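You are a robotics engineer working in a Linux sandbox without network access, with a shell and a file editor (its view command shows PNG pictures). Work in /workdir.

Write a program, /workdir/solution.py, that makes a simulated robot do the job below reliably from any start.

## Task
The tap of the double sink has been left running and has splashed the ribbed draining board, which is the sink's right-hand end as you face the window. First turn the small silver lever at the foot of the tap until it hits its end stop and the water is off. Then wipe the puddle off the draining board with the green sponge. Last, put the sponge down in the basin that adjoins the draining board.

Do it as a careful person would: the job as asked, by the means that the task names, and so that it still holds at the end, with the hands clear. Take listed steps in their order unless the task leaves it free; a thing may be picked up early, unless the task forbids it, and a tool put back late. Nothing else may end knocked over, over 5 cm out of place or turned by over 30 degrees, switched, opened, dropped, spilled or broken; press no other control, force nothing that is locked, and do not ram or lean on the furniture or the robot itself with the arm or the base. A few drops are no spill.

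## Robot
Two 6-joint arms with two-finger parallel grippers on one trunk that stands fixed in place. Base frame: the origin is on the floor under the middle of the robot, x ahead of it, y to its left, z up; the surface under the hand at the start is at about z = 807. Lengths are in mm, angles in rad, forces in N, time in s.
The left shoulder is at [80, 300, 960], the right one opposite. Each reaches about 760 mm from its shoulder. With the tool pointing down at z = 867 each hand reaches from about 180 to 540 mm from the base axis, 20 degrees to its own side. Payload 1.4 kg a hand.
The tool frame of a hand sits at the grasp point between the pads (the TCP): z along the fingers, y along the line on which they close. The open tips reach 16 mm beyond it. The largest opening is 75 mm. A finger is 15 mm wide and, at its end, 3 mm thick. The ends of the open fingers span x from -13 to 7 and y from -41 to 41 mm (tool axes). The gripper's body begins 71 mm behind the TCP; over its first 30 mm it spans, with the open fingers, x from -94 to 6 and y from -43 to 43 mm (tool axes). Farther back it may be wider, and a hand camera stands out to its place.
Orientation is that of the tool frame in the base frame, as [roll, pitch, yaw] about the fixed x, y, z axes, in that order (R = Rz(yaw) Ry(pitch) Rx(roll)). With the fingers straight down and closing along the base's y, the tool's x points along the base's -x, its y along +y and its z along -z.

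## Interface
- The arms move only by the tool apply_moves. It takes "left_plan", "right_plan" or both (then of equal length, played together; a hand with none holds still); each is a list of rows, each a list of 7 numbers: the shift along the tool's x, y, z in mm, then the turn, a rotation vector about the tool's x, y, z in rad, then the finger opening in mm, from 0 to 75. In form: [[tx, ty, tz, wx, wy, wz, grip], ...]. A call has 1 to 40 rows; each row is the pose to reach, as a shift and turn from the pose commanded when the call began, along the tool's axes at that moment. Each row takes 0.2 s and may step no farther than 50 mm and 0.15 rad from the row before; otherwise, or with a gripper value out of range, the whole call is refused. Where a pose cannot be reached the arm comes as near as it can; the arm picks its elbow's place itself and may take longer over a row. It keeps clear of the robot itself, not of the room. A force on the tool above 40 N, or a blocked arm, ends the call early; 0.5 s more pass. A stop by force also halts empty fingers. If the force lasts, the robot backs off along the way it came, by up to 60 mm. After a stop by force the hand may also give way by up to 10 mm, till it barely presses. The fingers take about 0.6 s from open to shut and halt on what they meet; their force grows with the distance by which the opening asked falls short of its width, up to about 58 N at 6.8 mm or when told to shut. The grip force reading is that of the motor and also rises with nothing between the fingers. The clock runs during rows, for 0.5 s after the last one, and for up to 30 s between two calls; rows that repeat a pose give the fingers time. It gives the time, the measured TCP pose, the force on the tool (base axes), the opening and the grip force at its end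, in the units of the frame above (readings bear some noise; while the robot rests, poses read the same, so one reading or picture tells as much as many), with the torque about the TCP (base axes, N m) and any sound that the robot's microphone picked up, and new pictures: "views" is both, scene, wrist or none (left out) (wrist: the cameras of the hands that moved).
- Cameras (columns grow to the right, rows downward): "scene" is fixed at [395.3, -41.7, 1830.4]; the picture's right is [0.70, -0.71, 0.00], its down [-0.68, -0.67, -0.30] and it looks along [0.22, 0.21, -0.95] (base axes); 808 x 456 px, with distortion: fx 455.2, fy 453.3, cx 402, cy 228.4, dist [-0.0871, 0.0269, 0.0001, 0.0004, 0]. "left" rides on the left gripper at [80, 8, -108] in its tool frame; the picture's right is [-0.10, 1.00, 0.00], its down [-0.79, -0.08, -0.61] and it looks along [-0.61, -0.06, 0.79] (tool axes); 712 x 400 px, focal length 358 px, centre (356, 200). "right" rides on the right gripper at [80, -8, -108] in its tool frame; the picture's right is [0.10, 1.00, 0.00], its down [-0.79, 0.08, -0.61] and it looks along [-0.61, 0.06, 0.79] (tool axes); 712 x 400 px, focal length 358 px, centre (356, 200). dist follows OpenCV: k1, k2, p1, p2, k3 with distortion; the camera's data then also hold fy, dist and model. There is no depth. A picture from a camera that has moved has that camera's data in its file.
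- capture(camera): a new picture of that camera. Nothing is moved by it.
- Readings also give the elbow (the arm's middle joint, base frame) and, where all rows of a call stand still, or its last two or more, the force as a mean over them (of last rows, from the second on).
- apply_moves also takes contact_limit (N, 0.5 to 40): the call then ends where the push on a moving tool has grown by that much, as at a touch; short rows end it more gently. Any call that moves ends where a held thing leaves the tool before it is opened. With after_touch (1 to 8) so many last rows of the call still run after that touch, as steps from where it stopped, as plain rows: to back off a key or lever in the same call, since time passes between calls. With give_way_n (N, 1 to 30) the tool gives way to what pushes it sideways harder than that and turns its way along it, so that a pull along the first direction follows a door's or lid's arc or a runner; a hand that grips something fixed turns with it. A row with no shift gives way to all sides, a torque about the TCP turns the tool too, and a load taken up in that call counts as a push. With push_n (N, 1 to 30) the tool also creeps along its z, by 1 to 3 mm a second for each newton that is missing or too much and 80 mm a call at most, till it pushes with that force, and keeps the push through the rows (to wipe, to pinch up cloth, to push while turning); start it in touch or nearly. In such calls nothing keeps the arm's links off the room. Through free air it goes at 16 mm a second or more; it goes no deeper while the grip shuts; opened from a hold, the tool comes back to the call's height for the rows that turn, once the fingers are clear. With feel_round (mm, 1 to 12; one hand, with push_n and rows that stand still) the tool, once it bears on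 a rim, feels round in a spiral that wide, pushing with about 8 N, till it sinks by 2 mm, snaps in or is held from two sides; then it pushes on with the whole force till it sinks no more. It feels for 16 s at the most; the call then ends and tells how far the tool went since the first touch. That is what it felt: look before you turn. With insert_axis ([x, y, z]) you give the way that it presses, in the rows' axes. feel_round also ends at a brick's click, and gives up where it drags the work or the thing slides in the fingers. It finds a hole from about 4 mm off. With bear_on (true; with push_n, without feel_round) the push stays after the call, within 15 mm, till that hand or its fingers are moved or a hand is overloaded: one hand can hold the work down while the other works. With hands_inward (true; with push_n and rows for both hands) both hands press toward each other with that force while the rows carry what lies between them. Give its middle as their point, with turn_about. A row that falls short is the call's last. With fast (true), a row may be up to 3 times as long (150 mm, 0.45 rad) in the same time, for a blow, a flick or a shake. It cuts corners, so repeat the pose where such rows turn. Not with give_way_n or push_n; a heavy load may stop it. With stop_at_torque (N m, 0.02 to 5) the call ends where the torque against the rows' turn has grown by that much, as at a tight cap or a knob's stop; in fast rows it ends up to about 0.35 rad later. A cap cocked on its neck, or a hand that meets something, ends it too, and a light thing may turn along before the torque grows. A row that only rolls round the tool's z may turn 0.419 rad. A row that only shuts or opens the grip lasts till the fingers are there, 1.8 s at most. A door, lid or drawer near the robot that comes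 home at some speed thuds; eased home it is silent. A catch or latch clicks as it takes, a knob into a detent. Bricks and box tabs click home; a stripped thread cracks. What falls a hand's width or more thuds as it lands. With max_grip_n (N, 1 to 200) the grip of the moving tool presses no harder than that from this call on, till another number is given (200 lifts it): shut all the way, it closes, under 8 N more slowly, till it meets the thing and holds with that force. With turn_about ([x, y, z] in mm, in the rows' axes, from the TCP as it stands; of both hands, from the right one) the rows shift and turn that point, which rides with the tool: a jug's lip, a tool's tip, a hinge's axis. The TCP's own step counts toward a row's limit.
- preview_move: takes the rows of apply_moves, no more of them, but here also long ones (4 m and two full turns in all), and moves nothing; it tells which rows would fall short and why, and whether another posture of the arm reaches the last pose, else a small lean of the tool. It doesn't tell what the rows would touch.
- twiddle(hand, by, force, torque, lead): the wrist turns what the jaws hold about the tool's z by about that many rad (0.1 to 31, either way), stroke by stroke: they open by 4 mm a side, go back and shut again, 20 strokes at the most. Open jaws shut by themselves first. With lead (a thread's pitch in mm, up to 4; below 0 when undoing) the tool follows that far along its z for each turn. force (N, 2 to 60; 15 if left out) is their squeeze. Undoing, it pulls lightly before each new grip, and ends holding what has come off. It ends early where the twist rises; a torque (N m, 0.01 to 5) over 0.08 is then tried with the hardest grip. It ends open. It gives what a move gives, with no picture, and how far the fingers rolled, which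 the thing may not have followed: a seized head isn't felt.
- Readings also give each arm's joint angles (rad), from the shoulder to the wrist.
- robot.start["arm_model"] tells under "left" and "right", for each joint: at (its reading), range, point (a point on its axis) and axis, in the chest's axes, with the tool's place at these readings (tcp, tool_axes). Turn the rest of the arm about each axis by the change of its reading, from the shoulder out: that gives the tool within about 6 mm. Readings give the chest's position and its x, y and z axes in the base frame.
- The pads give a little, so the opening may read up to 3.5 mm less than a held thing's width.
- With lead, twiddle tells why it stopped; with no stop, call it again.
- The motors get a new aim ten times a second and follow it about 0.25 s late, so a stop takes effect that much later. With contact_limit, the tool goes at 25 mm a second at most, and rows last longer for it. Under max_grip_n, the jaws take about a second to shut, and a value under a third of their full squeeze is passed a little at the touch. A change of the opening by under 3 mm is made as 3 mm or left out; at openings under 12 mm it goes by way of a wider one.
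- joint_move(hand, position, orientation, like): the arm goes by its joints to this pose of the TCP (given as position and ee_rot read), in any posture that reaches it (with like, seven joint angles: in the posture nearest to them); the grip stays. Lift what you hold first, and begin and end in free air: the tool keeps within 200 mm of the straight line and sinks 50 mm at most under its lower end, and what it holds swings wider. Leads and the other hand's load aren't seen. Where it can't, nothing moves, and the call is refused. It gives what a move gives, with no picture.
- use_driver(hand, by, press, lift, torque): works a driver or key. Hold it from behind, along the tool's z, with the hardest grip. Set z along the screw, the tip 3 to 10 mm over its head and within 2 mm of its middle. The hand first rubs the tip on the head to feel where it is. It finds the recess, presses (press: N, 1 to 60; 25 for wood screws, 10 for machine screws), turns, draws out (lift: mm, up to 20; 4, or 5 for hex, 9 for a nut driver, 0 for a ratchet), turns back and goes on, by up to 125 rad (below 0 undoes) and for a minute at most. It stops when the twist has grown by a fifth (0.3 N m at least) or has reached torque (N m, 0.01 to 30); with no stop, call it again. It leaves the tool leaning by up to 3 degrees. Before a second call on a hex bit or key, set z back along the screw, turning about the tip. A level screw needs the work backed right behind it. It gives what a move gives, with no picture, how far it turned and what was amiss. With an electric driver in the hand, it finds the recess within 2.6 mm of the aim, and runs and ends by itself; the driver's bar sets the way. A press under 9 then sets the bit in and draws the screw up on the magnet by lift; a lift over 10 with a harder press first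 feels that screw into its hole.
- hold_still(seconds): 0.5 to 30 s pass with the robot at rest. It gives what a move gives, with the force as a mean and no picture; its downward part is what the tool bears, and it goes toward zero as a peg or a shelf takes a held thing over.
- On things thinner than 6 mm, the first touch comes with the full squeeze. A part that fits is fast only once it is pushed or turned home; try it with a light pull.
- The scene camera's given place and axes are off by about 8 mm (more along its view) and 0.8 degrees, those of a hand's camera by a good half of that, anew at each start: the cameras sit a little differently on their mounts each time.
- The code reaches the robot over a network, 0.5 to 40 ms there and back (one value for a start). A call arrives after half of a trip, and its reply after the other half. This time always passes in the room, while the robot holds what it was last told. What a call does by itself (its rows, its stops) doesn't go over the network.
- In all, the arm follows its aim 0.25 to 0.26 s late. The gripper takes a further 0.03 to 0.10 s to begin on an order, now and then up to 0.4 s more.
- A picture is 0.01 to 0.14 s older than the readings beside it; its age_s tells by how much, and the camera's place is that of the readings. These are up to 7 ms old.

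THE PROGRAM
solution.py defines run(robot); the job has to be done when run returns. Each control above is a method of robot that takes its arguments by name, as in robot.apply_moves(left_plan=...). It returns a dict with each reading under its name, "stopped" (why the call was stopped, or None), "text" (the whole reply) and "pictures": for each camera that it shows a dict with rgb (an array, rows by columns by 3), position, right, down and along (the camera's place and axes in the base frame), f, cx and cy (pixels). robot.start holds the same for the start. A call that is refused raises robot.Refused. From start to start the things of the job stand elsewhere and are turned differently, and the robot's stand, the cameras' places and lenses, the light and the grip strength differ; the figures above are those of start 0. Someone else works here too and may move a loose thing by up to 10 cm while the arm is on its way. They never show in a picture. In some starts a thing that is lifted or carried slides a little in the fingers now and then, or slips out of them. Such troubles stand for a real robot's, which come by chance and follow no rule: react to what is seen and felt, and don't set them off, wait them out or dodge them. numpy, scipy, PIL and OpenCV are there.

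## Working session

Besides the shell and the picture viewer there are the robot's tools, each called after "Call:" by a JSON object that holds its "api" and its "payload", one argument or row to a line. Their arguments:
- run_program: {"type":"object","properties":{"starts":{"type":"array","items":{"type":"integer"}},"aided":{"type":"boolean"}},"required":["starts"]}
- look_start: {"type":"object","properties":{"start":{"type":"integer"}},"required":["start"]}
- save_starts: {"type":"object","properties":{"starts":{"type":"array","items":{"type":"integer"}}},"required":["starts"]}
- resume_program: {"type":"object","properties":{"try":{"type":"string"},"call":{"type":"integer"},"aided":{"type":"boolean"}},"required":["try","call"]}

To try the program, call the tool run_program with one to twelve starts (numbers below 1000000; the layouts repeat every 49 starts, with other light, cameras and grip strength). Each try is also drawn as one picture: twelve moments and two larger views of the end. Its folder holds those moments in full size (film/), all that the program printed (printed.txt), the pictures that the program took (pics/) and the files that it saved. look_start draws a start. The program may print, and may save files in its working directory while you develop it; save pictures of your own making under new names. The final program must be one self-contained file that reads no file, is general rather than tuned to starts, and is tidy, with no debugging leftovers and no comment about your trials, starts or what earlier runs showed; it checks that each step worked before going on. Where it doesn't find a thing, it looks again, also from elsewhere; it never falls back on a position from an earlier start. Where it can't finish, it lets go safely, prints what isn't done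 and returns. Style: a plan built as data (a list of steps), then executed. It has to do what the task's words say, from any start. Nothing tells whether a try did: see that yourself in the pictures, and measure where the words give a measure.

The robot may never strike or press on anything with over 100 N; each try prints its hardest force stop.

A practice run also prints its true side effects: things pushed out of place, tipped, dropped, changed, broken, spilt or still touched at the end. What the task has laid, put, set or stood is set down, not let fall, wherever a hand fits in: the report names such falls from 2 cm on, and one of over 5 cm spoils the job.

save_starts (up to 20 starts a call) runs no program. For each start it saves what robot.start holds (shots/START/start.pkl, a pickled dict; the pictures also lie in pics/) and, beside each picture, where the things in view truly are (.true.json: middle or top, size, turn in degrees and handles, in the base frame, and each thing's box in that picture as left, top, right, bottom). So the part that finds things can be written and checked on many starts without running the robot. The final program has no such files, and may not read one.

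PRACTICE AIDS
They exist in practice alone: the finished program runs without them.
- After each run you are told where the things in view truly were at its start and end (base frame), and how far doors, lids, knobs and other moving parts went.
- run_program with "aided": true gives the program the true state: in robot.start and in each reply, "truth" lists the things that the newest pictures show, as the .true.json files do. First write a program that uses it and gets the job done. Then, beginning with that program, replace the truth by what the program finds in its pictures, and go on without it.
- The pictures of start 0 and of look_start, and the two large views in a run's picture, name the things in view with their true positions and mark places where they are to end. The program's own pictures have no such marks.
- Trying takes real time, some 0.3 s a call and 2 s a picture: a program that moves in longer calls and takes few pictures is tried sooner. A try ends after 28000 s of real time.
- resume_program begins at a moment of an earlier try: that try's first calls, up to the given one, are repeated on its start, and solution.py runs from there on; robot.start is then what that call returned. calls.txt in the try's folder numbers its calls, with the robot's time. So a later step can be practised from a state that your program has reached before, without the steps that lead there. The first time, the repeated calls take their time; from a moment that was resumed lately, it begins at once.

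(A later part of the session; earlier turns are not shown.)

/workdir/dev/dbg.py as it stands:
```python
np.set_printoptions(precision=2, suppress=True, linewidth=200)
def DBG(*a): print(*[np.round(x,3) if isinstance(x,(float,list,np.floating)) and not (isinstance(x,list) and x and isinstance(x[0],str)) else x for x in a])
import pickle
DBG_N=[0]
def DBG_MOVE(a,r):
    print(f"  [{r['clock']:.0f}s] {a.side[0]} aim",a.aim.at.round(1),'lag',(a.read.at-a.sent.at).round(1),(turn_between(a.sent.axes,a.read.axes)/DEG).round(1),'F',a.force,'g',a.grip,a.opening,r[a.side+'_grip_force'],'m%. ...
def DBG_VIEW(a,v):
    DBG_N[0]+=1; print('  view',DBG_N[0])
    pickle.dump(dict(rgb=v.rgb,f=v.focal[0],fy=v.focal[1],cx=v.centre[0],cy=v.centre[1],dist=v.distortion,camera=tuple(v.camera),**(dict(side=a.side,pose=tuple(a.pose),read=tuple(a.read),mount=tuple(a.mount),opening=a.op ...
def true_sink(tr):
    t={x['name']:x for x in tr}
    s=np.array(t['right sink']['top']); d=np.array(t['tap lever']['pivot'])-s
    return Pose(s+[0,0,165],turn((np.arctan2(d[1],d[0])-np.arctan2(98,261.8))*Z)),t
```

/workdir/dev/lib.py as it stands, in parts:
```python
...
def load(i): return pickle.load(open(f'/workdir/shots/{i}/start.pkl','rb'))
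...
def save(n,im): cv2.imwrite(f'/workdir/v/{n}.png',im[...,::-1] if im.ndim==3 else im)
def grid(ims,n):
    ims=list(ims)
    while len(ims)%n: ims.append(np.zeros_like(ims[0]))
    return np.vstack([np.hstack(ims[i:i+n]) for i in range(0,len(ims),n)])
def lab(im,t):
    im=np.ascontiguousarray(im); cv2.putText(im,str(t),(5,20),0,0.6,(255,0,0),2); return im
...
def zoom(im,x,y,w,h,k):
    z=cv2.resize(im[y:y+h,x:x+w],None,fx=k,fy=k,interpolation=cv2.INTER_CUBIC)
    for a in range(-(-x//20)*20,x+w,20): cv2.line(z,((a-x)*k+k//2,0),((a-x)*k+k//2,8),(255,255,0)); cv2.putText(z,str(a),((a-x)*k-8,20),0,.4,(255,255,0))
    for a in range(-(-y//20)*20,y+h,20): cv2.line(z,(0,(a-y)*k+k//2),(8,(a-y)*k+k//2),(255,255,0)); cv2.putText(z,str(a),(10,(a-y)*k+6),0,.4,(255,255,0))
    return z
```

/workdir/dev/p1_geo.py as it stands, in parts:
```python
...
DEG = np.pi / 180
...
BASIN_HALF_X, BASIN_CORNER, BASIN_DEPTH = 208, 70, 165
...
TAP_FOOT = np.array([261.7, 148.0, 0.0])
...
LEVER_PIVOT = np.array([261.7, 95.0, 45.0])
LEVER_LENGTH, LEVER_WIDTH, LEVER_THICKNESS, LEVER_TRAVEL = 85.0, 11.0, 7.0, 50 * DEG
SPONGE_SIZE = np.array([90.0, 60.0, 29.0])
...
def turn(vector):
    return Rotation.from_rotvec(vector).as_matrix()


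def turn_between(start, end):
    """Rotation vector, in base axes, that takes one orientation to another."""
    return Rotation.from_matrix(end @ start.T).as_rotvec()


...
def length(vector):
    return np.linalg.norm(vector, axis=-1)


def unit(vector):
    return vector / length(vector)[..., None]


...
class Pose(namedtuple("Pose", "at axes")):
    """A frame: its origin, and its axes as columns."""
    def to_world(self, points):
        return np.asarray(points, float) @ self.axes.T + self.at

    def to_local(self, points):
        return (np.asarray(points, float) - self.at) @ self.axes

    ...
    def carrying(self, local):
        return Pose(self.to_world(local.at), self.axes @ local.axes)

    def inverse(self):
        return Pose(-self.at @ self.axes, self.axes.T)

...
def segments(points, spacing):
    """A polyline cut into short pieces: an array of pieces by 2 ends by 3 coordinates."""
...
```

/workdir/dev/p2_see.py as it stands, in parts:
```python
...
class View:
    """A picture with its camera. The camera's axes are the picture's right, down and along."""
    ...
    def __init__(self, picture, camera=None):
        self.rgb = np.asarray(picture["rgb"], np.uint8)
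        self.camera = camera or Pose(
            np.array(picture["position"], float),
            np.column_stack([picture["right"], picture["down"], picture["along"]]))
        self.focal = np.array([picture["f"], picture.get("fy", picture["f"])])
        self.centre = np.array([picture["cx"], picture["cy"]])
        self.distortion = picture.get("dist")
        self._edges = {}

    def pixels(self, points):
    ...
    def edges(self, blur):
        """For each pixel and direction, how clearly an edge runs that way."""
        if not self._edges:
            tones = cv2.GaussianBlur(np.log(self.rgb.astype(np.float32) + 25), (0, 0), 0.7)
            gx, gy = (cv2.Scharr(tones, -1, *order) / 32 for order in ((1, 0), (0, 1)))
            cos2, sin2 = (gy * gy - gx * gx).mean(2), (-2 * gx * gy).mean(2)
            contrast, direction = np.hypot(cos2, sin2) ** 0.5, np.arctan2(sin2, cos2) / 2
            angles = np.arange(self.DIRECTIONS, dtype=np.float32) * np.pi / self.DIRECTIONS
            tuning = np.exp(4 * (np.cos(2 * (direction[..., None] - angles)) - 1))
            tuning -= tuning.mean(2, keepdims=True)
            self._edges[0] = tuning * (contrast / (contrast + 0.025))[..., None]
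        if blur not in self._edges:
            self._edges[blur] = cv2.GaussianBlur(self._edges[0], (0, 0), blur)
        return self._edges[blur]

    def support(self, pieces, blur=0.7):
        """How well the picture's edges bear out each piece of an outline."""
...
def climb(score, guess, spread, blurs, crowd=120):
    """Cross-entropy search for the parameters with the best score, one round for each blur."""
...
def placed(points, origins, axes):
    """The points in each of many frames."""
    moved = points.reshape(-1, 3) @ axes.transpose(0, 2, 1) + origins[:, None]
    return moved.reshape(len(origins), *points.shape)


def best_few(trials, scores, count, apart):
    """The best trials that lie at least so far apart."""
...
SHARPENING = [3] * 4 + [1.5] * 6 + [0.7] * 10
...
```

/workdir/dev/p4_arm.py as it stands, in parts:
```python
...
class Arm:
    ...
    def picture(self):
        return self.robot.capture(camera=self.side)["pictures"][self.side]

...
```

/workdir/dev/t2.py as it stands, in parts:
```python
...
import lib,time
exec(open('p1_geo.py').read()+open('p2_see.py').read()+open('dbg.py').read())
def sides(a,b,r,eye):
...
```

Call:
{"api": "run_program", "payload": {
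  "starts": [0,1,23,44,47,36],
  "aided": true
}}

```text
start 0: the program ran to its end; ended at 22 s after 19 calls; force stops 0; side effects: sponge was laid on the spill, not wiped over it; picture: runs/006_start0/film.png
truly, at the start (base frame, mm): tap lever middle [792.0, 312.0, 897.0], turned to 50.0 degrees (shut 0.0, open 50.0); sponge middle [653.0, -34.0, 853.0]; right sink top [546.0, 208.0, 672.0], turned -178.0 degrees; swivel spout middle [721.0, 345.0, 1087.0], turned to 0.0 degrees (shut -50.0, open 30.0); soap bar middle [808.0, 200.0, 850.0], turned -173.0 degrees; soap dish middle [808.0, 200.0, 845.0], turned -178.0 degrees
truly, at the end (base frame, mm): tap lever middle [792.0, 312.0, 897.0], turned to 50.0 degrees (shut 0.0, open 50.0); sponge middle [653.0, -34.0, 853.0]; right sink top [546.0, 208.0, 672.0], turned -178.0 degrees; swivel spout middle [721.0, 345.0, 1087.0], turned to 0.0 degrees (shut -50.0, open 30.0); soap bar middle [808.0, 200.0, 850.0], turned -173.0 degrees; soap dish middle [808.0, 200.0, 845.0], turned -178.0 degrees
truly, parts that move: tap lever turns from 0 (shut) to 50 (open) degrees: 50 at the start, 50 to 50 on the way, 50 at the end; swivel spout turns from -50 (shut) to 30 (open) degrees: 0 at the start, 0 to 0 on the way, 0 at the end
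orque: [0.0, 0.02, 0.0]
left_opening: 0.0
left_grip_force: 40.7
left_joint angles: [0.447, 0.003, 0.0, 2.321, -0.117, 2.138, 0.37]
left_elbow: [79.1, 291.1, 1224.1]
right_position: [400.6, -196.6, 851.6]
right_ee_rot: [3.138, 0.18, -2.934]
right_contact_force: [-1.4, -0.4, -0.3]
right_torque: [-0.03, -0.01, 0.05]
right_opening: 0.0
right_grip_force: 40.4
right_joint angles: [0.29, 0.417, 0.0, 1.824, 0.721, 1.581, 0.08]
right_elbow: [182.1, -264.0, 1201.1]
right joints allow a turn about the tool's z of: [1.92, -2.269]
chest position: [0.1, 0.1, 960.0]
chest axes: [[1.0, 0.0, 0.0], [0.0, 1.0, 0.0], [0.0, 0.0, 1.0]]
stopped in row 16 (right hand): the force on the tool changed by as much as was asked; the commanded pose now lies on the row's line, as far along as the tool got
{'stopped': None, 'text': 'every row is in reach', 'every row is in reach': '', 'truth': [{'name': 'tap lever', 'centre': [792.0, 312.0, 897.0], 'handles': [[756.0, 310.0, 939.0]], 'moves': 'turns', 'axis': [-0.03, 1.0, 0.0], 'pivot': [804.0, 315.0, 882.0], 'now': 50.0, 'shut_open': [0.0, 50.0]}, {'name': 'sponge', 'centre': [653.0, -34.0, 853.0], 'corners': [[690.0, -74.0, 866.0], [704.0, -16.0, 840.0], [617.0, 6.0, 840.0], [603.0, -52.0, 854.0]], 'top_z': 869.0}, {'name': 'right sink', 'top': [546.0, 208.0, 672.0], 'size': [350.0, 295.0], 'yaw': -178.0}, {'name': 'swivel spout', 'centre': [721.0, 345.0, 1087.0], 'handles': [[694.0, 338.0, 1152.0]], 'moves': 'turns', 'axis': [0.0, 0.0, 1.0], 'pivot': [803.0, 365.0, 917.0], 'now': 0.0, 'shut_open': [-50.0, 30.0]}, {'name': 'soap bar', 'centre': [808.0, 200.0, 850.0], 'size': [40.0, 60.0, 18.0], 'yaw': -173.0, 'tilt': 0, 'foot_top_z': [841.0, 859.0]}, {'name': 'soap dish', 'centre': [808.0, 200.0, 845.0], 'size': [100.0, 122.0, 16.0], 'yaw': -178.0, 'tilt':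 0, 'foot_top_z': [837.0, 853.0]}], 'pictures': {}}
  [16s] r aim [ 400.6 -196.6  851.6] lag [ 0.1 -0.4  0.1] [0. 0. 0.] F [ 0.9 -0.3  0.4] g 0 0.0 40.2 m57 
  [17s] r aim [ 400.6 -196.6  848.6] lag [ 0.1 -0.4  3. ] [0. 0. 0.] F [2.9 0.6 2. ] g 0 0.0 40.1 m58 
  [18s] r aim [ 400.6 -196.6  845.6] lag [ 0.1 -0.4  5.9] [0. 0. 0.] F [1.7 1.2 3.7] g 0 0.0 39.5 m59 
  [20s] r aim [ 400.6 -196.6  842.6] lag [ 0.3 -0.8  8.7] [ 0.  -0.  -0.1] F [-3.3 -1.   5.2] g 0 0.0 40.3 m60 
  [21s] r aim [ 400.6 -196.6  839.6] lag [ 0.2 -0.3 11.7] [0. 0. 0.] F [-0.3 -0.9  7.2] g 0 0.0 40.0 m61 
  [22s] r aim [ 400.6 -196.6  889.6] lag [-1.8 -0.3 -7.9] [-0.3  1.3  0.1] F [-0.4 -0.3 -1.8] g 0 0.0 39.9 m43

start 1: the program ran to its end; ended at 10 s after 8 calls; force stops 0; side effects: sponge was laid on the spill, not wiped over it; picture: runs/006_start1/film.png
truly, at the start (base frame, mm): tap lever middle [735.0, 290.0, 893.0], turned to 50.0 degrees (shut 0.0, open 50.0); sponge middle [592.0, -49.0, 850.0]; right sink top [499.0, 166.0, 669.0], turned -173.0 degrees; swivel spout middle [662.0, 316.0, 1084.0], turned to 0.0 degrees (shut -50.0, open 30.0)
truly, at the end (base frame, mm): tap lever middle [735.0, 290.0, 893.0], turned to 50.0 degrees (shut 0.0, open 50.0); sponge middle [592.0, -49.0, 850.0]; right sink top [499.0, 166.0, 669.0], turned -173.0 degrees; swivel spout middle [662.0, 316.0, 1084.0], turned to 0.0 degrees (shut -50.0, open 30.0); soap bar middle [761.0, 180.0, 847.0], turned -168.0 degrees; soap dish middle [761.0, 180.0, 842.0], turned -173.0 degrees
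truly, parts that move: tap lever turns from 0 (shut) to 50 (open) degrees: 50 at the start, 50 to 50 on the way, 50 at the end; swivel spout turns from -50 (shut) to 30 (open) degrees: 0 at the start, 0 to 0 on the way, 0 at the end
mount [ 0.76 -0.54 -0.01] [ 0.28  0.25 -0.21] 0.61
mount [-0.23  2.66 -4.18] [ 0.05 -0.04  0.03] 0.587
  [4s] l aim [537.5 180.7 924. ] lag [-1.8 -2.2  3. ] [-0.5 -0.2 -0.4] F [-4.8  2.   0.9] g 0 0.0 37.4 m72 
  view 1
  [6s] l aim [632.1 232.2 919. ] lag [-2.7 -0.9  4. ] [ 0.  -0.3  0.3] F [-6.1  0.7  0.9] g 0 0.0 38.0 m85 
  view 2
  [7s] l aim [630.4 247.1 919. ] lag [ 1.9 -2.3  8.1] [-0.4 -0.6 -0.2] F [-0.3 -0.2  2.2] g 0 0.0 37.5 m78 
  view 3
  [10s] l aim [400.9 144.3 934. ] lag [ 2.2  0.1 -1.8] [0.3 0.2 0.1] F [ 2.2 -1.  -1.2] g 0 0.0 38.2 m71 
  view 4

start 23: the program ran to its end; ended at 10 s after 8 calls; force stops 0; side effects: sponge was laid on the spill, not wiped over it; picture: runs/006_start23/film.png
truly, at the start (base frame, mm): tap lever middle [848.0, 225.0, 909.0], turned to 50.0 degrees (shut 0.0, open 50.0); sponge middle [640.0, -146.0, 866.0]; right sink top [591.0, 151.0, 684.0], turned 175.0 degrees; swivel spout middle [782.0, 266.0, 1100.0], turned to 0.0 degrees (shut -50.0, open 30.0)
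truly, at the end (base frame, mm): tap lever middle [848.0, 225.0, 909.0], turned to 50.0 degrees (shut 0.0, open 50.0); sponge middle [640.0, -146.0, 866.0]; right sink top [591.0, 151.0, 684.0], turned 175.0 degrees; swivel spout middle [782.0, 266.0, 1100.0], turned to 0.0 degrees (shut -50.0, open 30.0); soap bar middle [851.0, 112.0, 862.0], turned -180.0 degrees; soap dish middle [851.0, 112.0, 857.0], turned 175.0 degrees
truly, parts that move: tap lever turns from 0 (shut) to 50 (open) degrees: 50 at the start, 50 to 50 on the way, 50 at the end; swivel spout turns from -50 (shut) to 30 (open) degrees: 0 at the start, 0 to 0 on the way, 0 at the end
mount [-5.86 -0.98  4.48] [-0.12  0.18 -0.23] 0.632
mount [-0.34 -3.73 -2.85] [-0.28 -0.02  0.42] 0.632
  [4s] l aim [631.7 157.5 939. ] lag [-3.  -2.4  0. ] [-0.1  0.4 -0.4] F [-4.7  1.6 -0.3] g 0 0.0 40.0 m96 
  view 1
  [6s] l aim [734.8 188.6 934. ] lag [-1.6 -1.2  5.7] [-0.4 -0.7  0.4] F [-8.9  1.6 -0.4] g 0 0.0 40.9 m30 
  view 2
  [7s] l aim [736.1 203.6 934. ] lag [ 0.4 -3.9 -7. ] [-0.3  0.5 -0.7] F [ 6.  -2.3 -1.8] g 0 0.0 40.8 m70 
  view 3
  [10s] l aim [490.5 149.8 949. ] lag [ 3.2  0.7 -0.8] [ 0.1 -0.3  0.3] F [ 5.  -2.7 -0.5] g 0 0.0 40.8 m93 
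  view 4

start 44: the program ran to its end; ended at 10 s after 8 calls; force stops 0; side effects: sponge was laid on the spill, not wiped over it; picture: runs/006_start44/film.png
truly, at the start (base frame, mm): tap lever middle [802.0, 504.0, 903.0], turned to 50.0 degrees (shut 0.0, open 50.0); sponge middle [732.0, 162.0, 859.0]; right sink top [566.0, 380.0, 678.0], turned -173.0 degrees; curtain ring middle [368.0, -110.0, 762.0], slid to -0.0 (shut 0.0, open 5.0); soap bar middle [828.0, 394.0, 856.0], turned -168.0 degrees; soap dish middle [828.0, 394.0, 851.0], turned -173.0 degrees
truly, at the end (base frame, mm): tap lever middle [802.0, 504.0, 903.0], turned to 50.0 degrees (shut 0.0, open 50.0); sponge middle [732.0, 162.0, 859.0]; right sink top [566.0, 380.0, 678.0], turned -173.0 degrees; curtain ring middle [368.0, -110.0, 762.0], slid to -0.0 (shut 0.0, open 5.0); swivel spout middle [729.0, 530.0, 1093.0], turned to 0.0 degrees (shut -50.0, open 30.0); soap bar middle [828.0, 394.0, 856.0], turned -168.0 degrees; soap dish middle [828.0, 394.0, 851.0], turned -173.0 degrees
truly, parts that move: tap lever turns from 0 (shut) to 50 (open) degrees: 50 at the start, 50 to 50 on the way, 50 at the end; curtain ring slides from 0 (shut) to 5 (open) mm: -0 at the start, -0 to -0 on the way, -0 at the end; swivel spout turns from -50 (shut) to 30 (open) degrees: 0 at the start, 0 to 0 on the way, 0 at the end
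mount [ 4.53 -2.65  4.48] [0.13 0.29 0.06] 0.616
mount [-10.42  -2.05   7.99] [ 0.17  0.08 -0.06] 0.642
  [4s] l aim [604.5 394.7 933. ] lag [-3.1 -0.1  2.7] [-0.1  0.1 -0.3] F [-3.2  0.2  1.2] g 0 0.0 34.2 m118 
  view 1
  [6s] l aim [699.1 446.2 928. ] lag [-1.  -1.2  5.8] [-0.2 -0.6  0.2] F [-5.1 -1.5  0.2] g 0 0.0 33.7 m70 
  view 2
  [8s] l aim [697.4 461.1 928. ] lag [ 2.5 -3.2 10.4] [-0.  -0.6 -0.4] F [0.2 0.2 1.7] g 0 0.0 34.6 m103 
  view 3
  [10s] l aim [467.9 358.3 943. ] lag [4.  0.9 0.4] [-0.3 -0.3  0.3] F [ 4.8  1.4 -1. ] g 0 0.0 33.9 m68 
  view 4

start 47: the program ran to its end; ended at 10 s after 8 calls; force stops 0; side effects: sponge was laid on the spill, not wiped over it; picture: runs/006_start47/film.png
truly, at the start (base frame, mm): tap lever middle [791.0, 161.0, 900.0], turned to 50.0 degrees (shut 0.0, open 50.0); sponge middle [556.0, -181.0, 856.0]; right sink top [544.0, 60.0, 675.0], turned -178.0 degrees; swivel spout middle [721.0, 195.0, 1090.0], turned to 0.0 degrees (shut -50.0, open 30.0)
truly, at the end (base frame, mm): tap lever middle [791.0, 161.0, 900.0], turned to 50.0 degrees (shut 0.0, open 50.0); sponge middle [556.0, -181.0, 856.0]; right sink top [544.0, 60.0, 675.0], turned -178.0 degrees; swivel spout middle [721.0, 195.0, 1090.0], turned to 0.0 degrees (shut -50.0, open 30.0); soap bar middle [806.0, 49.0, 853.0], turned -173.0 degrees; soap dish middle [806.0, 49.0, 848.0], turned -178.0 degrees
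truly, parts that move: tap lever turns from 0 (shut) to 50 (open) degrees: 50 at the start, 50 to 50 on the way, 50 at the end; swivel spout turns from -50 (shut) to 30 (open) degrees: 0 at the start, 0 to 0 on the way, 0 at the end
mount [ 5.93 -0.64 -3.96] [ 0.    0.45 -0.01] 0.59
mount [ 3.82 -4.99 -9.83] [ 0.08  0.28 -0.26] 0.613
  [4s] l aim [583.8  70.9 930. ] lag [-3.8 -1.5  0.4] [-0.3  0.5 -0.6] F [-4.1  3.8 -0.1] g 0 0.0 45.9 m68 
  view 1
  [6s] l aim [682.8 113.3 925. ] lag [-1.5 -1.3  5. ] [-0.2 -0.5 -0.1] F [-0.7 -0.6  1.5] g 0 0.0 45.6 m40 
  view 2
  [7s] l aim [682.4 128.3 925. ] lag [ 1.1 -1.2 -1.4] [-0.3  0.2 -0.4] F [ 4.7 -2.  -0.2] g 0 0.0 44.9 m71 
  view 3
  [10s] l aim [444.3  47.6 940. ] lag [ 2.9  0.2 -2.8] [0.3 0.3 0.2] F [ 2.7 -3.   0.4] g 0 0.0 45.2 m71 
  view 4

start 36: the program ran to its end; ended at 10 s after 8 calls; force stops 0; side effects: sponge was laid on the spill, not wiped over it; picture: runs/006_start36/film.png
truly, at the start (base frame, mm): tap lever middle [835.0, 279.0, 897.0], turned to 50.0 degrees (shut 0.0, open 50.0); sponge middle [531.0, -215.0, 853.0]; right sink top [581.0, 196.0, 672.0], turned 177.0 degrees; swivel spout middle [767.0, 317.0, 1088.0], turned to 0.0 degrees (shut -50.0, open 30.0)
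truly, at the end (base frame, mm): tap lever middle [835.0, 279.0, 897.0], turned to 50.0 degrees (shut 0.0, open 50.0); sponge middle [531.0, -215.0, 853.0]; right sink top [581.0, 196.0, 672.0], turned 177.0 degrees; swivel spout middle [767.0, 317.0, 1088.0], turned to 0.0 degrees (shut -50.0, open 30.0); soap bar middle [842.0, 166.0, 850.0], turned -178.0 degrees; soap dish middle [842.0, 166.0, 845.0], turned 177.0 degrees
truly, parts that move: tap lever turns from 0 (shut) to 50 (open) degrees: 50 at the start, 50 to 50 on the way, 50 at the end; swivel spout turns from -50 (shut) to 30 (open) degrees: 0 at the start, 0 to 0 on the way, 0 at the end
mount [-5.5  -3.22 -1.01] [-0.07 -0.02  0.04] 0.615
mount [ 0.46 -1.98  0.1 ] [-0.1   0.36  0.15] 0.592
  [4s] l aim [621.4 204.  927. ] lag [-3.  -1.   2.2] [-0.2 -0.1 -0.4] F [-6.8  1.5  0. ] g 0 0.0 38.6 m99 
  view 1
  [6s] l aim [723.3 239.1 922. ] lag [-2.1 -1.9  5.4] [-0.2 -0.7  0.3] F [-7.5  1.3 -0.5] g 0 0.0 38.7 m52 
  view 2
  [7s] l aim [724.  254.1 922. ] lag [ 1.5 -4.4  6.1] [-0.3 -0.7 -0.6] F [ 2.3 -1.   1.5] g 0 0.0 38.5 m91 
  view 3
  [10s] l aim [480.6 190.9 937. ] lag [ 3.4  0.9 -0.9] [ 0.5 -0.2  0.3] F [ 4.2 -2.  -0.5] g 0 0.0 38.2 m80 
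  view 4
```

```bash
cd /workdir; sed -n 12,17p runs/006_start0/printed.txt | cut -c1-700; ls runs/006_start0; cd dev; cat >> lib.py <<'E'
def views(pat): return [(f,pickle.load(open(f,'rb'))) for f in sorted(glob.glob('/workdir/runs/'+pat,recursive=True))]
E
python3 -c "
from lib import *
save('a',grid([lab(cv2.resize(v['rgb'],(445,250),interpolation=3),f.split('/')[3]) for f,v in views('006*/**/view*.pkl')],4))"
```

```text
left hand would fall short: row 1, 2, 3, 4, 5, 6, 7, 8, 9, 10, 11, 12, 13, 14, 15, 16, 17, 18, 19, 20 (row 1: the arm is stretched; short by 5.0 mm and 0.0 rad; no clear posture reaches the last pose from here)
[-2, -7, -11, -16, -21, -25, -30, -35, -40, -44, -49, -54, -59, -63, -68, -73, -77, -82, -87, -92]
  [11s] r aim [ 400.1 -197.3  897. ] lag [-0.1  0.3 -3.1] [-0.1  0.7  0. ] F [ 4.6  2.1 -0.4] g 0 0.0 40.2 m40 
  [15s] r aim [ 400.1 -197.3  827. ] lag [ 0.5  0.7 24.6] [ 0.3 -0.3 -0.1] F [-1.4 -0.4 -0.3] g 0 0.0 40.4 m65 stopped in row 16 (right hand): the force on the tool changed by as much as was asked; the commanded pose now lies on the row's line, as far along as the tool got
clock: 15.2
left_position: [448.9, 197.7, 934.2]
calls.txt
film
film.png
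pics
printed.txt
solution.py
view001.pkl
view002.pkl
view003.pkl
view004.pkl
```

View /workdir/v/a.png

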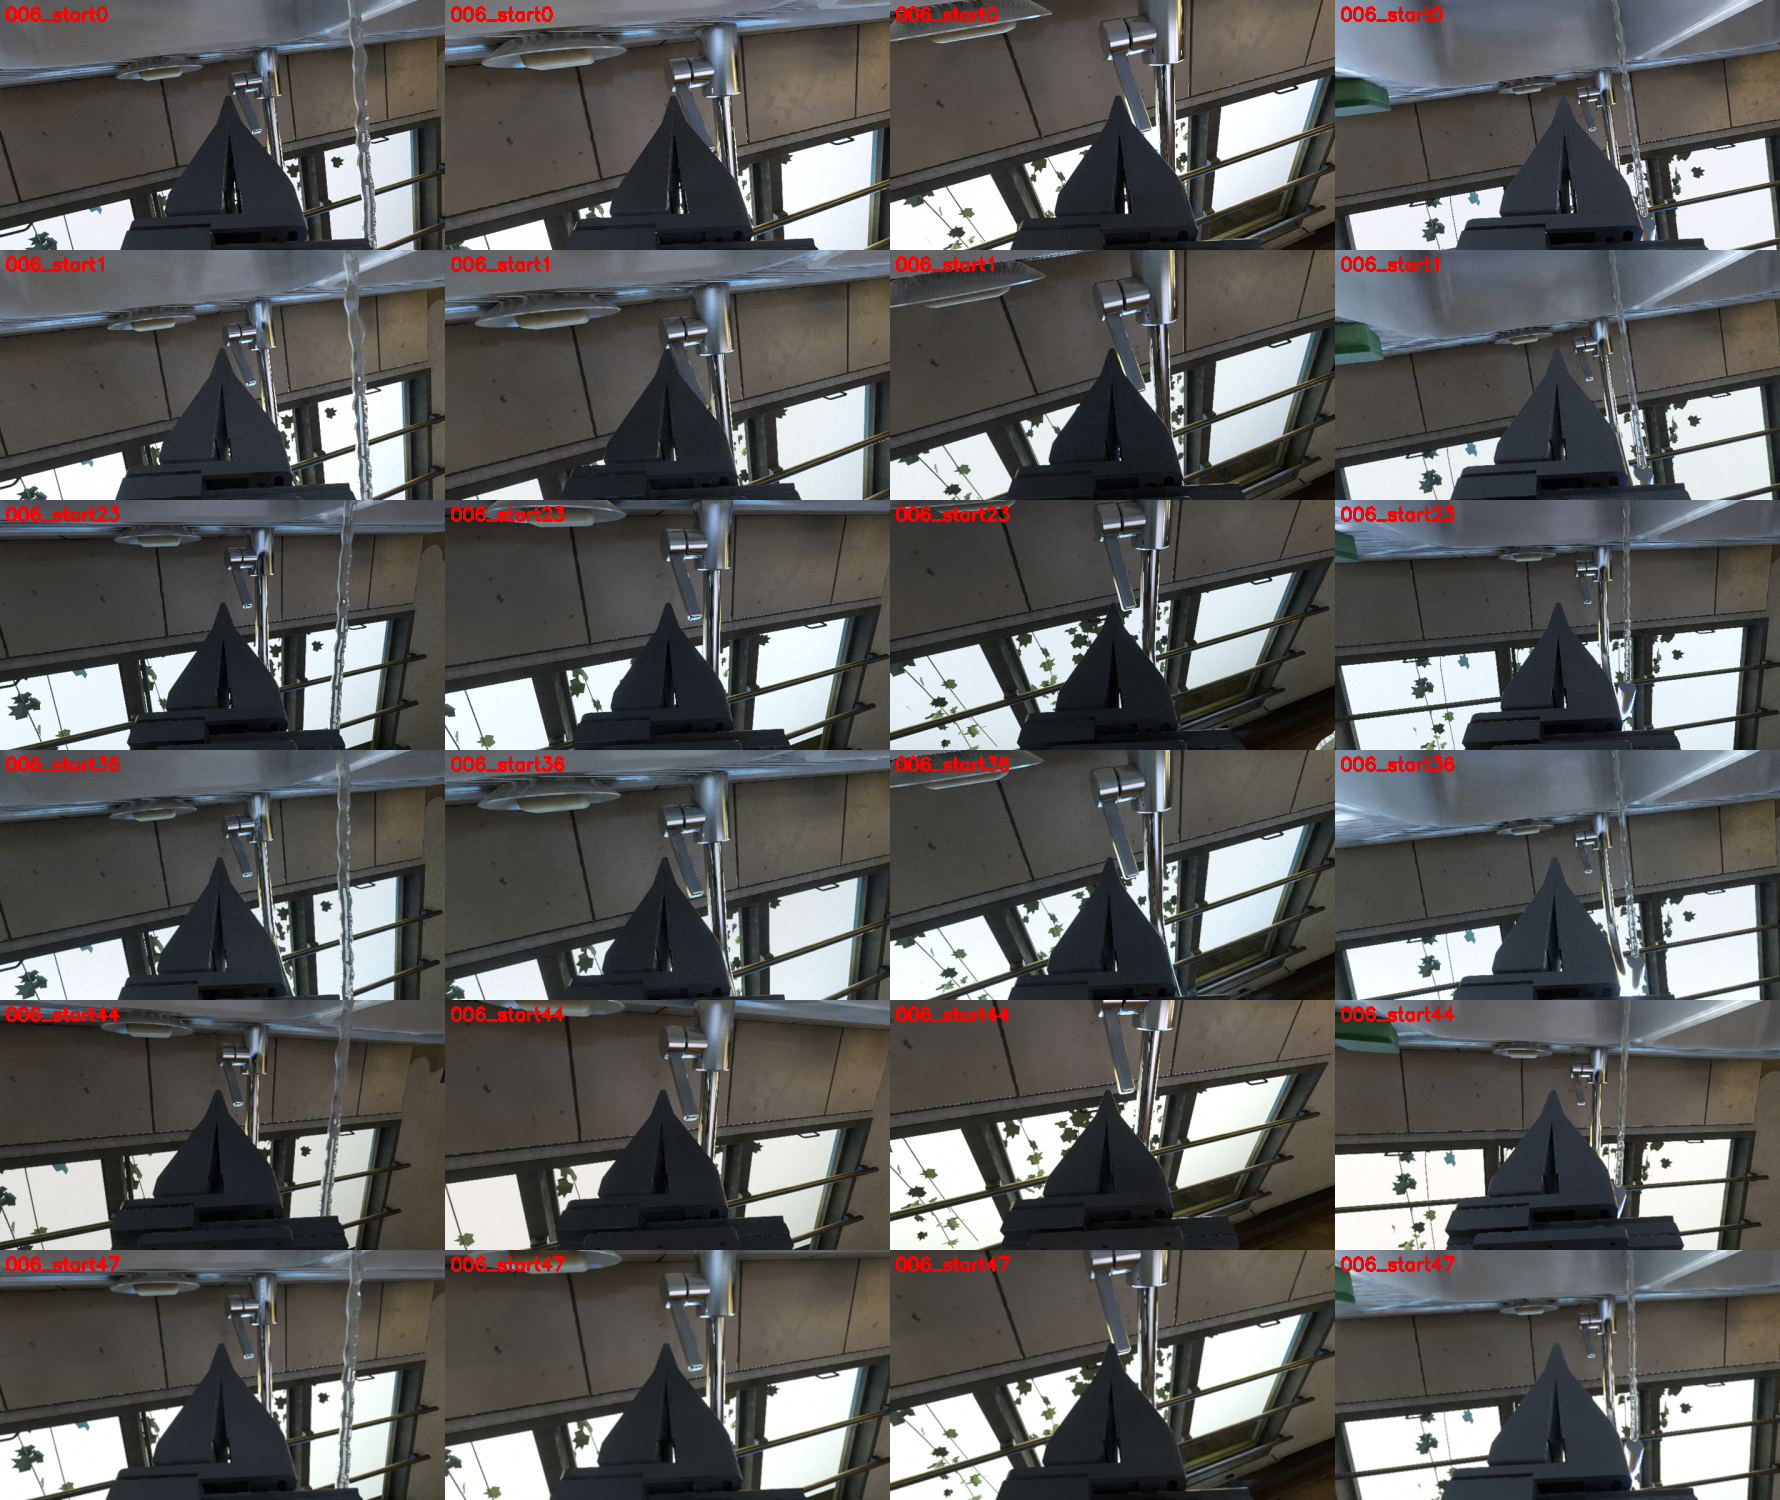

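```bash
cd /workdir/dev; cat > p3_tap.py <<'E'
def finger_cover(view, tool, opening, margin=5):
    """The part of a hand camera's picture that the gripper itself fills."""
    cover = np.zeros(view.rgb.shape[:2], np.uint8)
    parts = [[(5, 2, 16), (-5, 0, 16), (-19, 0, -1), (-27, 0, -12), (6.5, 7, -12), (6.5, 0, 10)],
             [(6.5, 7, -12), (6.5, 0, -12), (-27, 0, -12), (-60, 0, -60), (6.5, 23, -49), (6.5, 23, -75)]]
    shapes = [(np.array(part) + opening / 2 * Y) * [1, side, 1] for part in parts for side in (1, -1)]
    shapes.append(list(product((6.5, -40), (-62, 62), (-61, -85))))
    for shape in shapes:
        corners = np.rint(view.pixels(tool.to_world(shape))).astype(np.int32)
        cv2.fillConvexPoly(cover, cv2.convexHull(corners), 1)
    return cv2.dilate(cover, np.ones((2 * margin + 1,) * 2, np.uint8)) > 0


def tap_outline(eye):
    """The edges of the tap without its lever, as seen from a point (sink frame)."""
    def flanks(start, end, radius):
        aside = radius * unit(np.cross(end - start, start - eye))
        return [[start + aside, end + aside], [start - aside, end - aside]]

    def arc(centre, radius, across, half_angle):
        angles = np.linspace(-half_angle, half_angle, round(half_angle * radius / 2) + 1)[:, None]
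        return centre + radius * (across * np.sin(angles) - X * np.cos(angles))

    shoulder, cap = TAP_FOOT + DIM[0] * Z, LEVER_PIVOT - DIM[1] * Y
    lines = (flanks(TAP_FOOT, shoulder, DIM[2]) + flanks(shoulder, shoulder + 70 * Z, DIM[3])
             + flanks(cap, cap + 42 * Y, DIM[4])
             + [arc(cap, DIM[4], Z, np.pi), arc(LEVER_PIVOT + DIM[5] * Y, DIM[4], Z, 1.3),
                arc(shoulder, DIM[2], Y, 1.3), arc(TAP_FOOT + DIM[6] * Z, DIM[2], Y, 1.3)])
    rim = [(BASIN_HALF_X, y, DIM[7]) for y in (-100, 100)]
    return np.concatenate([segments(line, 4) for line in lines] + [segments(rim, 12)])


def lever_outline():
    """The edges of the shut lever, about its pivot."""
    end = np.array([(-2 * LEVER_LENGTH, a * LEVER_WIDTH, b * LEVER_THICKNESS)
                    for a, b in ((1, 1), (1, -1), (-1, -1), (-1, 1), (1, 1))]) / 2
    edges = [segments([corner, [-17, *corner[1:]]], 4) for corner in end[1:4]]
    return np.concatenate(edges + [segments(end, 1.2)])


def find_tap(view, sink, tool):
    """Where a hand really is and how far the lever is open, by the tap in the hand's picture."""
    pivot = sink.to_world(LEVER_PIVOT)
    body, lever = tap_outline(sink.to_local(view.camera.at)) - LEVER_PIVOT, lever_outline()
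    to_hand = tool.at - pivot

    def score(trials, blur, lever_counts=True):
        twist = turn(trials[:, 3:6])
        origins, axes = pivot + trials[:, :3], twist @ sink.axes
        total = view.support(placed(body, origins, axes), blur).sum(1)
        if lever_counts:
            total += view.support(placed(lever, origins, axes @ turn(trials[:, 6:] * Y)), blur).sum(1)
        hand_shift = trials[:, :3] + twist @ to_hand - to_hand
        surprise = (length(hand_shift) / 20) ** 2 + (length(trials[:, 3:6]) / (4 * DEG)) ** 2
        return total / (len(body) + len(lever)) - 0.002 * surprise

    across = np.linspace(-1, 1, 45) * (35 + 0.13 * length(pivot - view.camera.at))
    shifts = grid(across, across, [0], [0], [0], np.arange(-8, 9, 4) * DEG).reshape(-1, 2, 3)
    trials = np.pad((shifts @ view.camera.axes.T).reshape(-1, 6), ((0, 0), (0, 1)))
    scores = np.concatenate([score(part, 1.5, False) for part in np.array_split(trials, 20)])
    fits = []
    for guess in best_few(trials, scores, 4, [8] * 3 + [5 * DEG] * 4):
        angles = guess + np.outer(np.arange(-4, 60, 2) * DEG, np.eye(7)[6])
        guess = angles[score(angles, 3).argmax()]
        fits.append(climb(score, guess, [10, 5, 4] + [2 * DEG] * 4, SHARPENING[2:], 240))
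    best, _ = max(fits, key=lambda fit: fit[1])
    best, quality = climb(score, best, [3, 1.5, 1] + [1.5 * DEG] * 4, SHARPENING[6:], 400)
    DBG('tap', best[:3], best[3:] / DEG, [f[1] for f in fits], quality)
    if quality < 0.15:
        return None
    seen = Pose(pivot + best[:3], turn(best[3:6]))
    return Pose(pivot, np.eye(3)).carrying(seen.inverse().carrying(tool)), best[6]


E
python3 - <<'E'
s=open('p2_see.py').read()
s=s.replace("        self._edges = {}\n","        self.hidden = np.zeros(self.rgb.shape[:2], bool)\n        self._edges = {}\n")
s=s.replace("(contrast / (contrast + 0.025))[..., None]","(~self.hidden * contrast / (contrast + 0.025))[..., None]")
open('p2_see.py','w').write(s)
E
sed -i 's/= 85.0, 11.0, 7.0/= 90.0, 12.0, 7.5/' p1_geo.py
cat > env.py <<'E'
from lib import *
import lib,time,sys
exec(''.join(open(f).read() for f in sorted(glob.glob('/workdir/dev/p[0-9]*.py')))+open('/workdir/dev/dbg.py').read())
def DBG(*a): print(*[np.round(x,3) if isinstance(x,(float,list,np.floating)) else x for x in a])
def mkview(d):
    v=View(d,Pose(*d['camera']))
    if 'pose' in d: v.tool=Pose(*d['pose']); v.hidden=finger_cover(v,v.tool,d['opening'])
    if d['sink']: v.sink=Pose(*d['sink'][0])
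    return v
def draw(v,pieces,x,y,w,k):
    x=int(np.clip(x,0,v.rgb.shape[1]-w)); y=int(np.clip(y,0,v.rgb.shape[0]-w))
    z=zoom(v.rgb,x,y,w,w,k)
    for a,b in ((v.pixels(pieces)-[x,y]+.5)*k).astype(int): cv2.line(z,a,(a+b)//2,(255,0,0))
    return z
def tapdraw(v,r,w=220,k=2):
    pose,ang=r; S=v.sink; v.camera=pose.carrying(v.tool.inverse().carrying(v.camera))
    M=S.to_world(np.concatenate([tap_outline(S.to_local(v.camera.at)),lever_outline()@turn(ang*Y).T+LEVER_PIVOT])); c=v.pixels(S.to_world(LEVER_PIVOT))
    return draw(v,M,c[0]-80,c[1]-70,w,k)
E
cat > t3.py <<'E'
exec(open('env.py').read())
DIM=[78,10,22.5,11,17,12,0,-3]
ims=[];VV=[]
for f,d in views('006*/view*.pkl'):
    v=mkview(d); t=time.time(); DBG=lambda *a:print(f[14:],np.array(a[3]),round(a[4],2),end=' '); r=find_tap(v,v.sink,v.tool)
    if r is None: print(); continue
    print((r[0].at-v.tool.at).round(1),(turn_between(v.tool.axes,r[0].axes)/DEG).round(1),round(r[1]/DEG,1),round(time.time()-t,1)); ims.append(tapdraw(v,r)); VV.append((v,r[1]))
save('a',lib.grid(ims[:4]+ims[8:12]+ims[16:20],4))
def sc(): return np.mean([v.support(v.sink.to_world(np.concatenate([tap_outline(v.sink.to_local(v.camera.at)),lever_outline()@turn(a*Y).T+LEVER_PIVOT]))).mean() for v,a in VV])
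for k in range(8):
    o=DIM[k]; r=[]
    for e in np.arange(-3,3.1,.5): DIM[k]=o+e; r.append(sc())
    DIM[k]=o; print(k,o,(1000*(np.array(r)-r[6])).round())
for k in('LEVER_LENGTH','LEVER_WIDTH','LEVER_THICKNESS'):
    o=globals()[k]; r=[]
    for e in np.arange(-3,3.1,.5): globals()[k]=o+e; r.append(sc())
    globals()[k]=o; print(k,o,(1000*(np.array(r)-r[6])).round())
E
python3 t3.py
```

```text
006_start0/view001.pkl [0.29 0.29 0.29 0.29] 0.29 [-11.4   6.1 -25.6] [ 3.   4.2 -2.8] 1.8 1.9
006_start0/view002.pkl [0.27 0.27 0.27 0.27] 0.28 [-12.7   3.1 -30.3] [ 2.9  2.7 -4.3] 0.3 1.8
006_start0/view003.pkl [0.24 0.24 0.12 0.24] 0.24 [ 13.2  -1.2 -29.1] [2.6 3.5 0.1] 53.3 1.8
006_start0/view004.pkl [0.26 0.2  0.26 0.26] 0.26 [-14.5   1.8 -33.8] [ 3.4  2.7 -0.4] 2.6 1.8
006_start1/view001.pkl [0.29 0.28 0.29 0.28] 0.29 [ -3.2   6.1 -23.5] [ 2.1  5.1 -1.4] 2.1 1.8
006_start1/view002.pkl [0.27 0.27 0.27 0.27] 0.27 [ -6.8   3.6 -29.9] [ 1.9  3.3 -2.9] -1.6 1.8
006_start1/view003.pkl [0.23 0.23 0.13 0.23] 0.23 [  6.    1.1 -27.8] [ 1.7  6.2 -1.8] 53.0 1.8
006_start1/view004.pkl [0.24 0.18 0.24 0.24] 0.24 [  0.5   4.1 -28.2] [3.8 3.7 0.9] 3.6 1.8
006_start23/view001.pkl [0.26 0.35 0.26 0.22] 0.35 [-25.1   0.5   4.5] [-1.6 -2.3 -1.4] 3.1 1.8
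006_start23/view002.pkl [0.31 0.25 0.19 0.25] 0.31 [-25.7  -2.4  20.8] [-2.9  3.4 -1.9] 7.4 1.8
006_start23/view003.pkl [0.27 0.16 0.11 0.16] 0.27 [ -9.2 -10.5  -1.2] [-0.8 -4.   2.5] 57.3 1.8
006_start23/view004.pkl [0.32 0.24 0.18 0.32] 0.32 [-13.5  -0.5 -23.1] [-1.4 -6.4  0.7] 1.4 1.8
006_start36/view001.pkl [0.29 0.29 0.23 0.29] 0.29 [ -9.9   0.9 -17.1] [ 1.9  1.1 -0.9] 0.7 1.9
006_start36/view002.pkl [0.28 0.27 0.29 0.29] 0.29 [-20.7  -1.3 -10.8] [ 1.6  3.5 -2.1] 3.0 1.8
006_start36/view003.pkl [0.29 0.26 0.29 0.29] 0.29 [  5.9  -4.2 -18.1] [1.5 0.7 1.5] 55.2 1.8
006_start36/view004.pkl [0.26 0.26 0.26 0.18] 0.26 [-14.    0.1  -6.1] [2.7 3.4 0.1] 5.8 1.8
006_start44/view001.pkl [0.25 0.32 0.21 0.25] 0.32 [-18.8   3.   -0.7] [-4.  -3.5 -0.5] 4.2 1.8
006_start44/view002.pkl [0.27 0.26 0.28 0.17] 0.28 [-20.1  -6.9  13.4] [-5.8  1.4 -0.9] 7.7 1.8
006_start44/view003.pkl [0.16 0.21 0.12 0.18] 0.21 [ -6.4 -16.2 -13.3] [-2.5 -4.8  2.5] 56.1 1.8
006_start44/view004.pkl [0.33 0.33 0.22 0.22] 0.33 [-15.5   5.3  -2.4] [-3.  -2.5  0.8] 5.2 1.8
006_start47/view001.pkl [0.22 0.34 0.19 0.24] 0.34 [-19.2   2.4  -4.9] [-0.6 -2.8 -2.6] 2.8 1.8
006_start47/view002.pkl [0.28 0.28 0.23 0.23] 0.28 [-18.8  -2.9  13. ] [-1.2  2.8 -2.3] 7.0 1.8
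006_start47/view003.pkl [0.24 0.18 0.1  0.15] 0.24 [-5.3 -4.2 -1.4] [ 0.8 -3.5  1.2] 57.9 1.9
006_start47/view004.pkl [0.29 0.29 0.29 0.17] 0.29 [ -4.8 -14.7 -22.7] [ 0.5 -4.4  1.7] 1.3 1.8
0 78 [ -8.  -7.  -7.  -6.  -4.  -3.   0.  -3.  -5. -10. -13. -14. -15.]
1 10 [-20. -18. -14.  -9.  -4.  -1.   0.  -3.  -6. -10. -15. -18. -21.]
2 22.5 [-10.  -9.  -8.  -9.  -6.  -4.   0.  -4.  -8. -15. -22. -26. -32.]
3 11 [-15. -15. -12.  -8.  -4.  -1.   0.  -5. -12. -19. -27. -35. -42.]
4 17 [ -7.  -6.  -8.  -6.  -5.  -3.   0.  -3.  -8. -12. -16. -20. -25.]
5 12 [-7. -5. -4. -2. -1. -1.  0. -1. -2. -2. -2. -4. -5.]
6 0 [ 1.  1.  1.  0.  0. -0.  0. -2. -4. -5. -6. -7. -8.]
7 -3 [-11. -10.  -8.  -7.  -5.  -2.   0.  -1.  -1.  -2.  -2.  -2.  -2.]
LEVER_LENGTH 90.0 [-10. -10. -10.  -8.  -6.  -3.   0.  -3.  -5.  -7.  -9.  -9. -10.]
LEVER_WIDTH 12.0 [-12. -10. -10.  -7.  -7.  -3.   0.  -2.  -3.  -5.  -7.  -9. -13.]
LEVER_THICKNESS 7.5 [-17. -10.  -8.  -3.  -1.  -1.   0.  -9. -13. -20. -25. -30. -37.]
```

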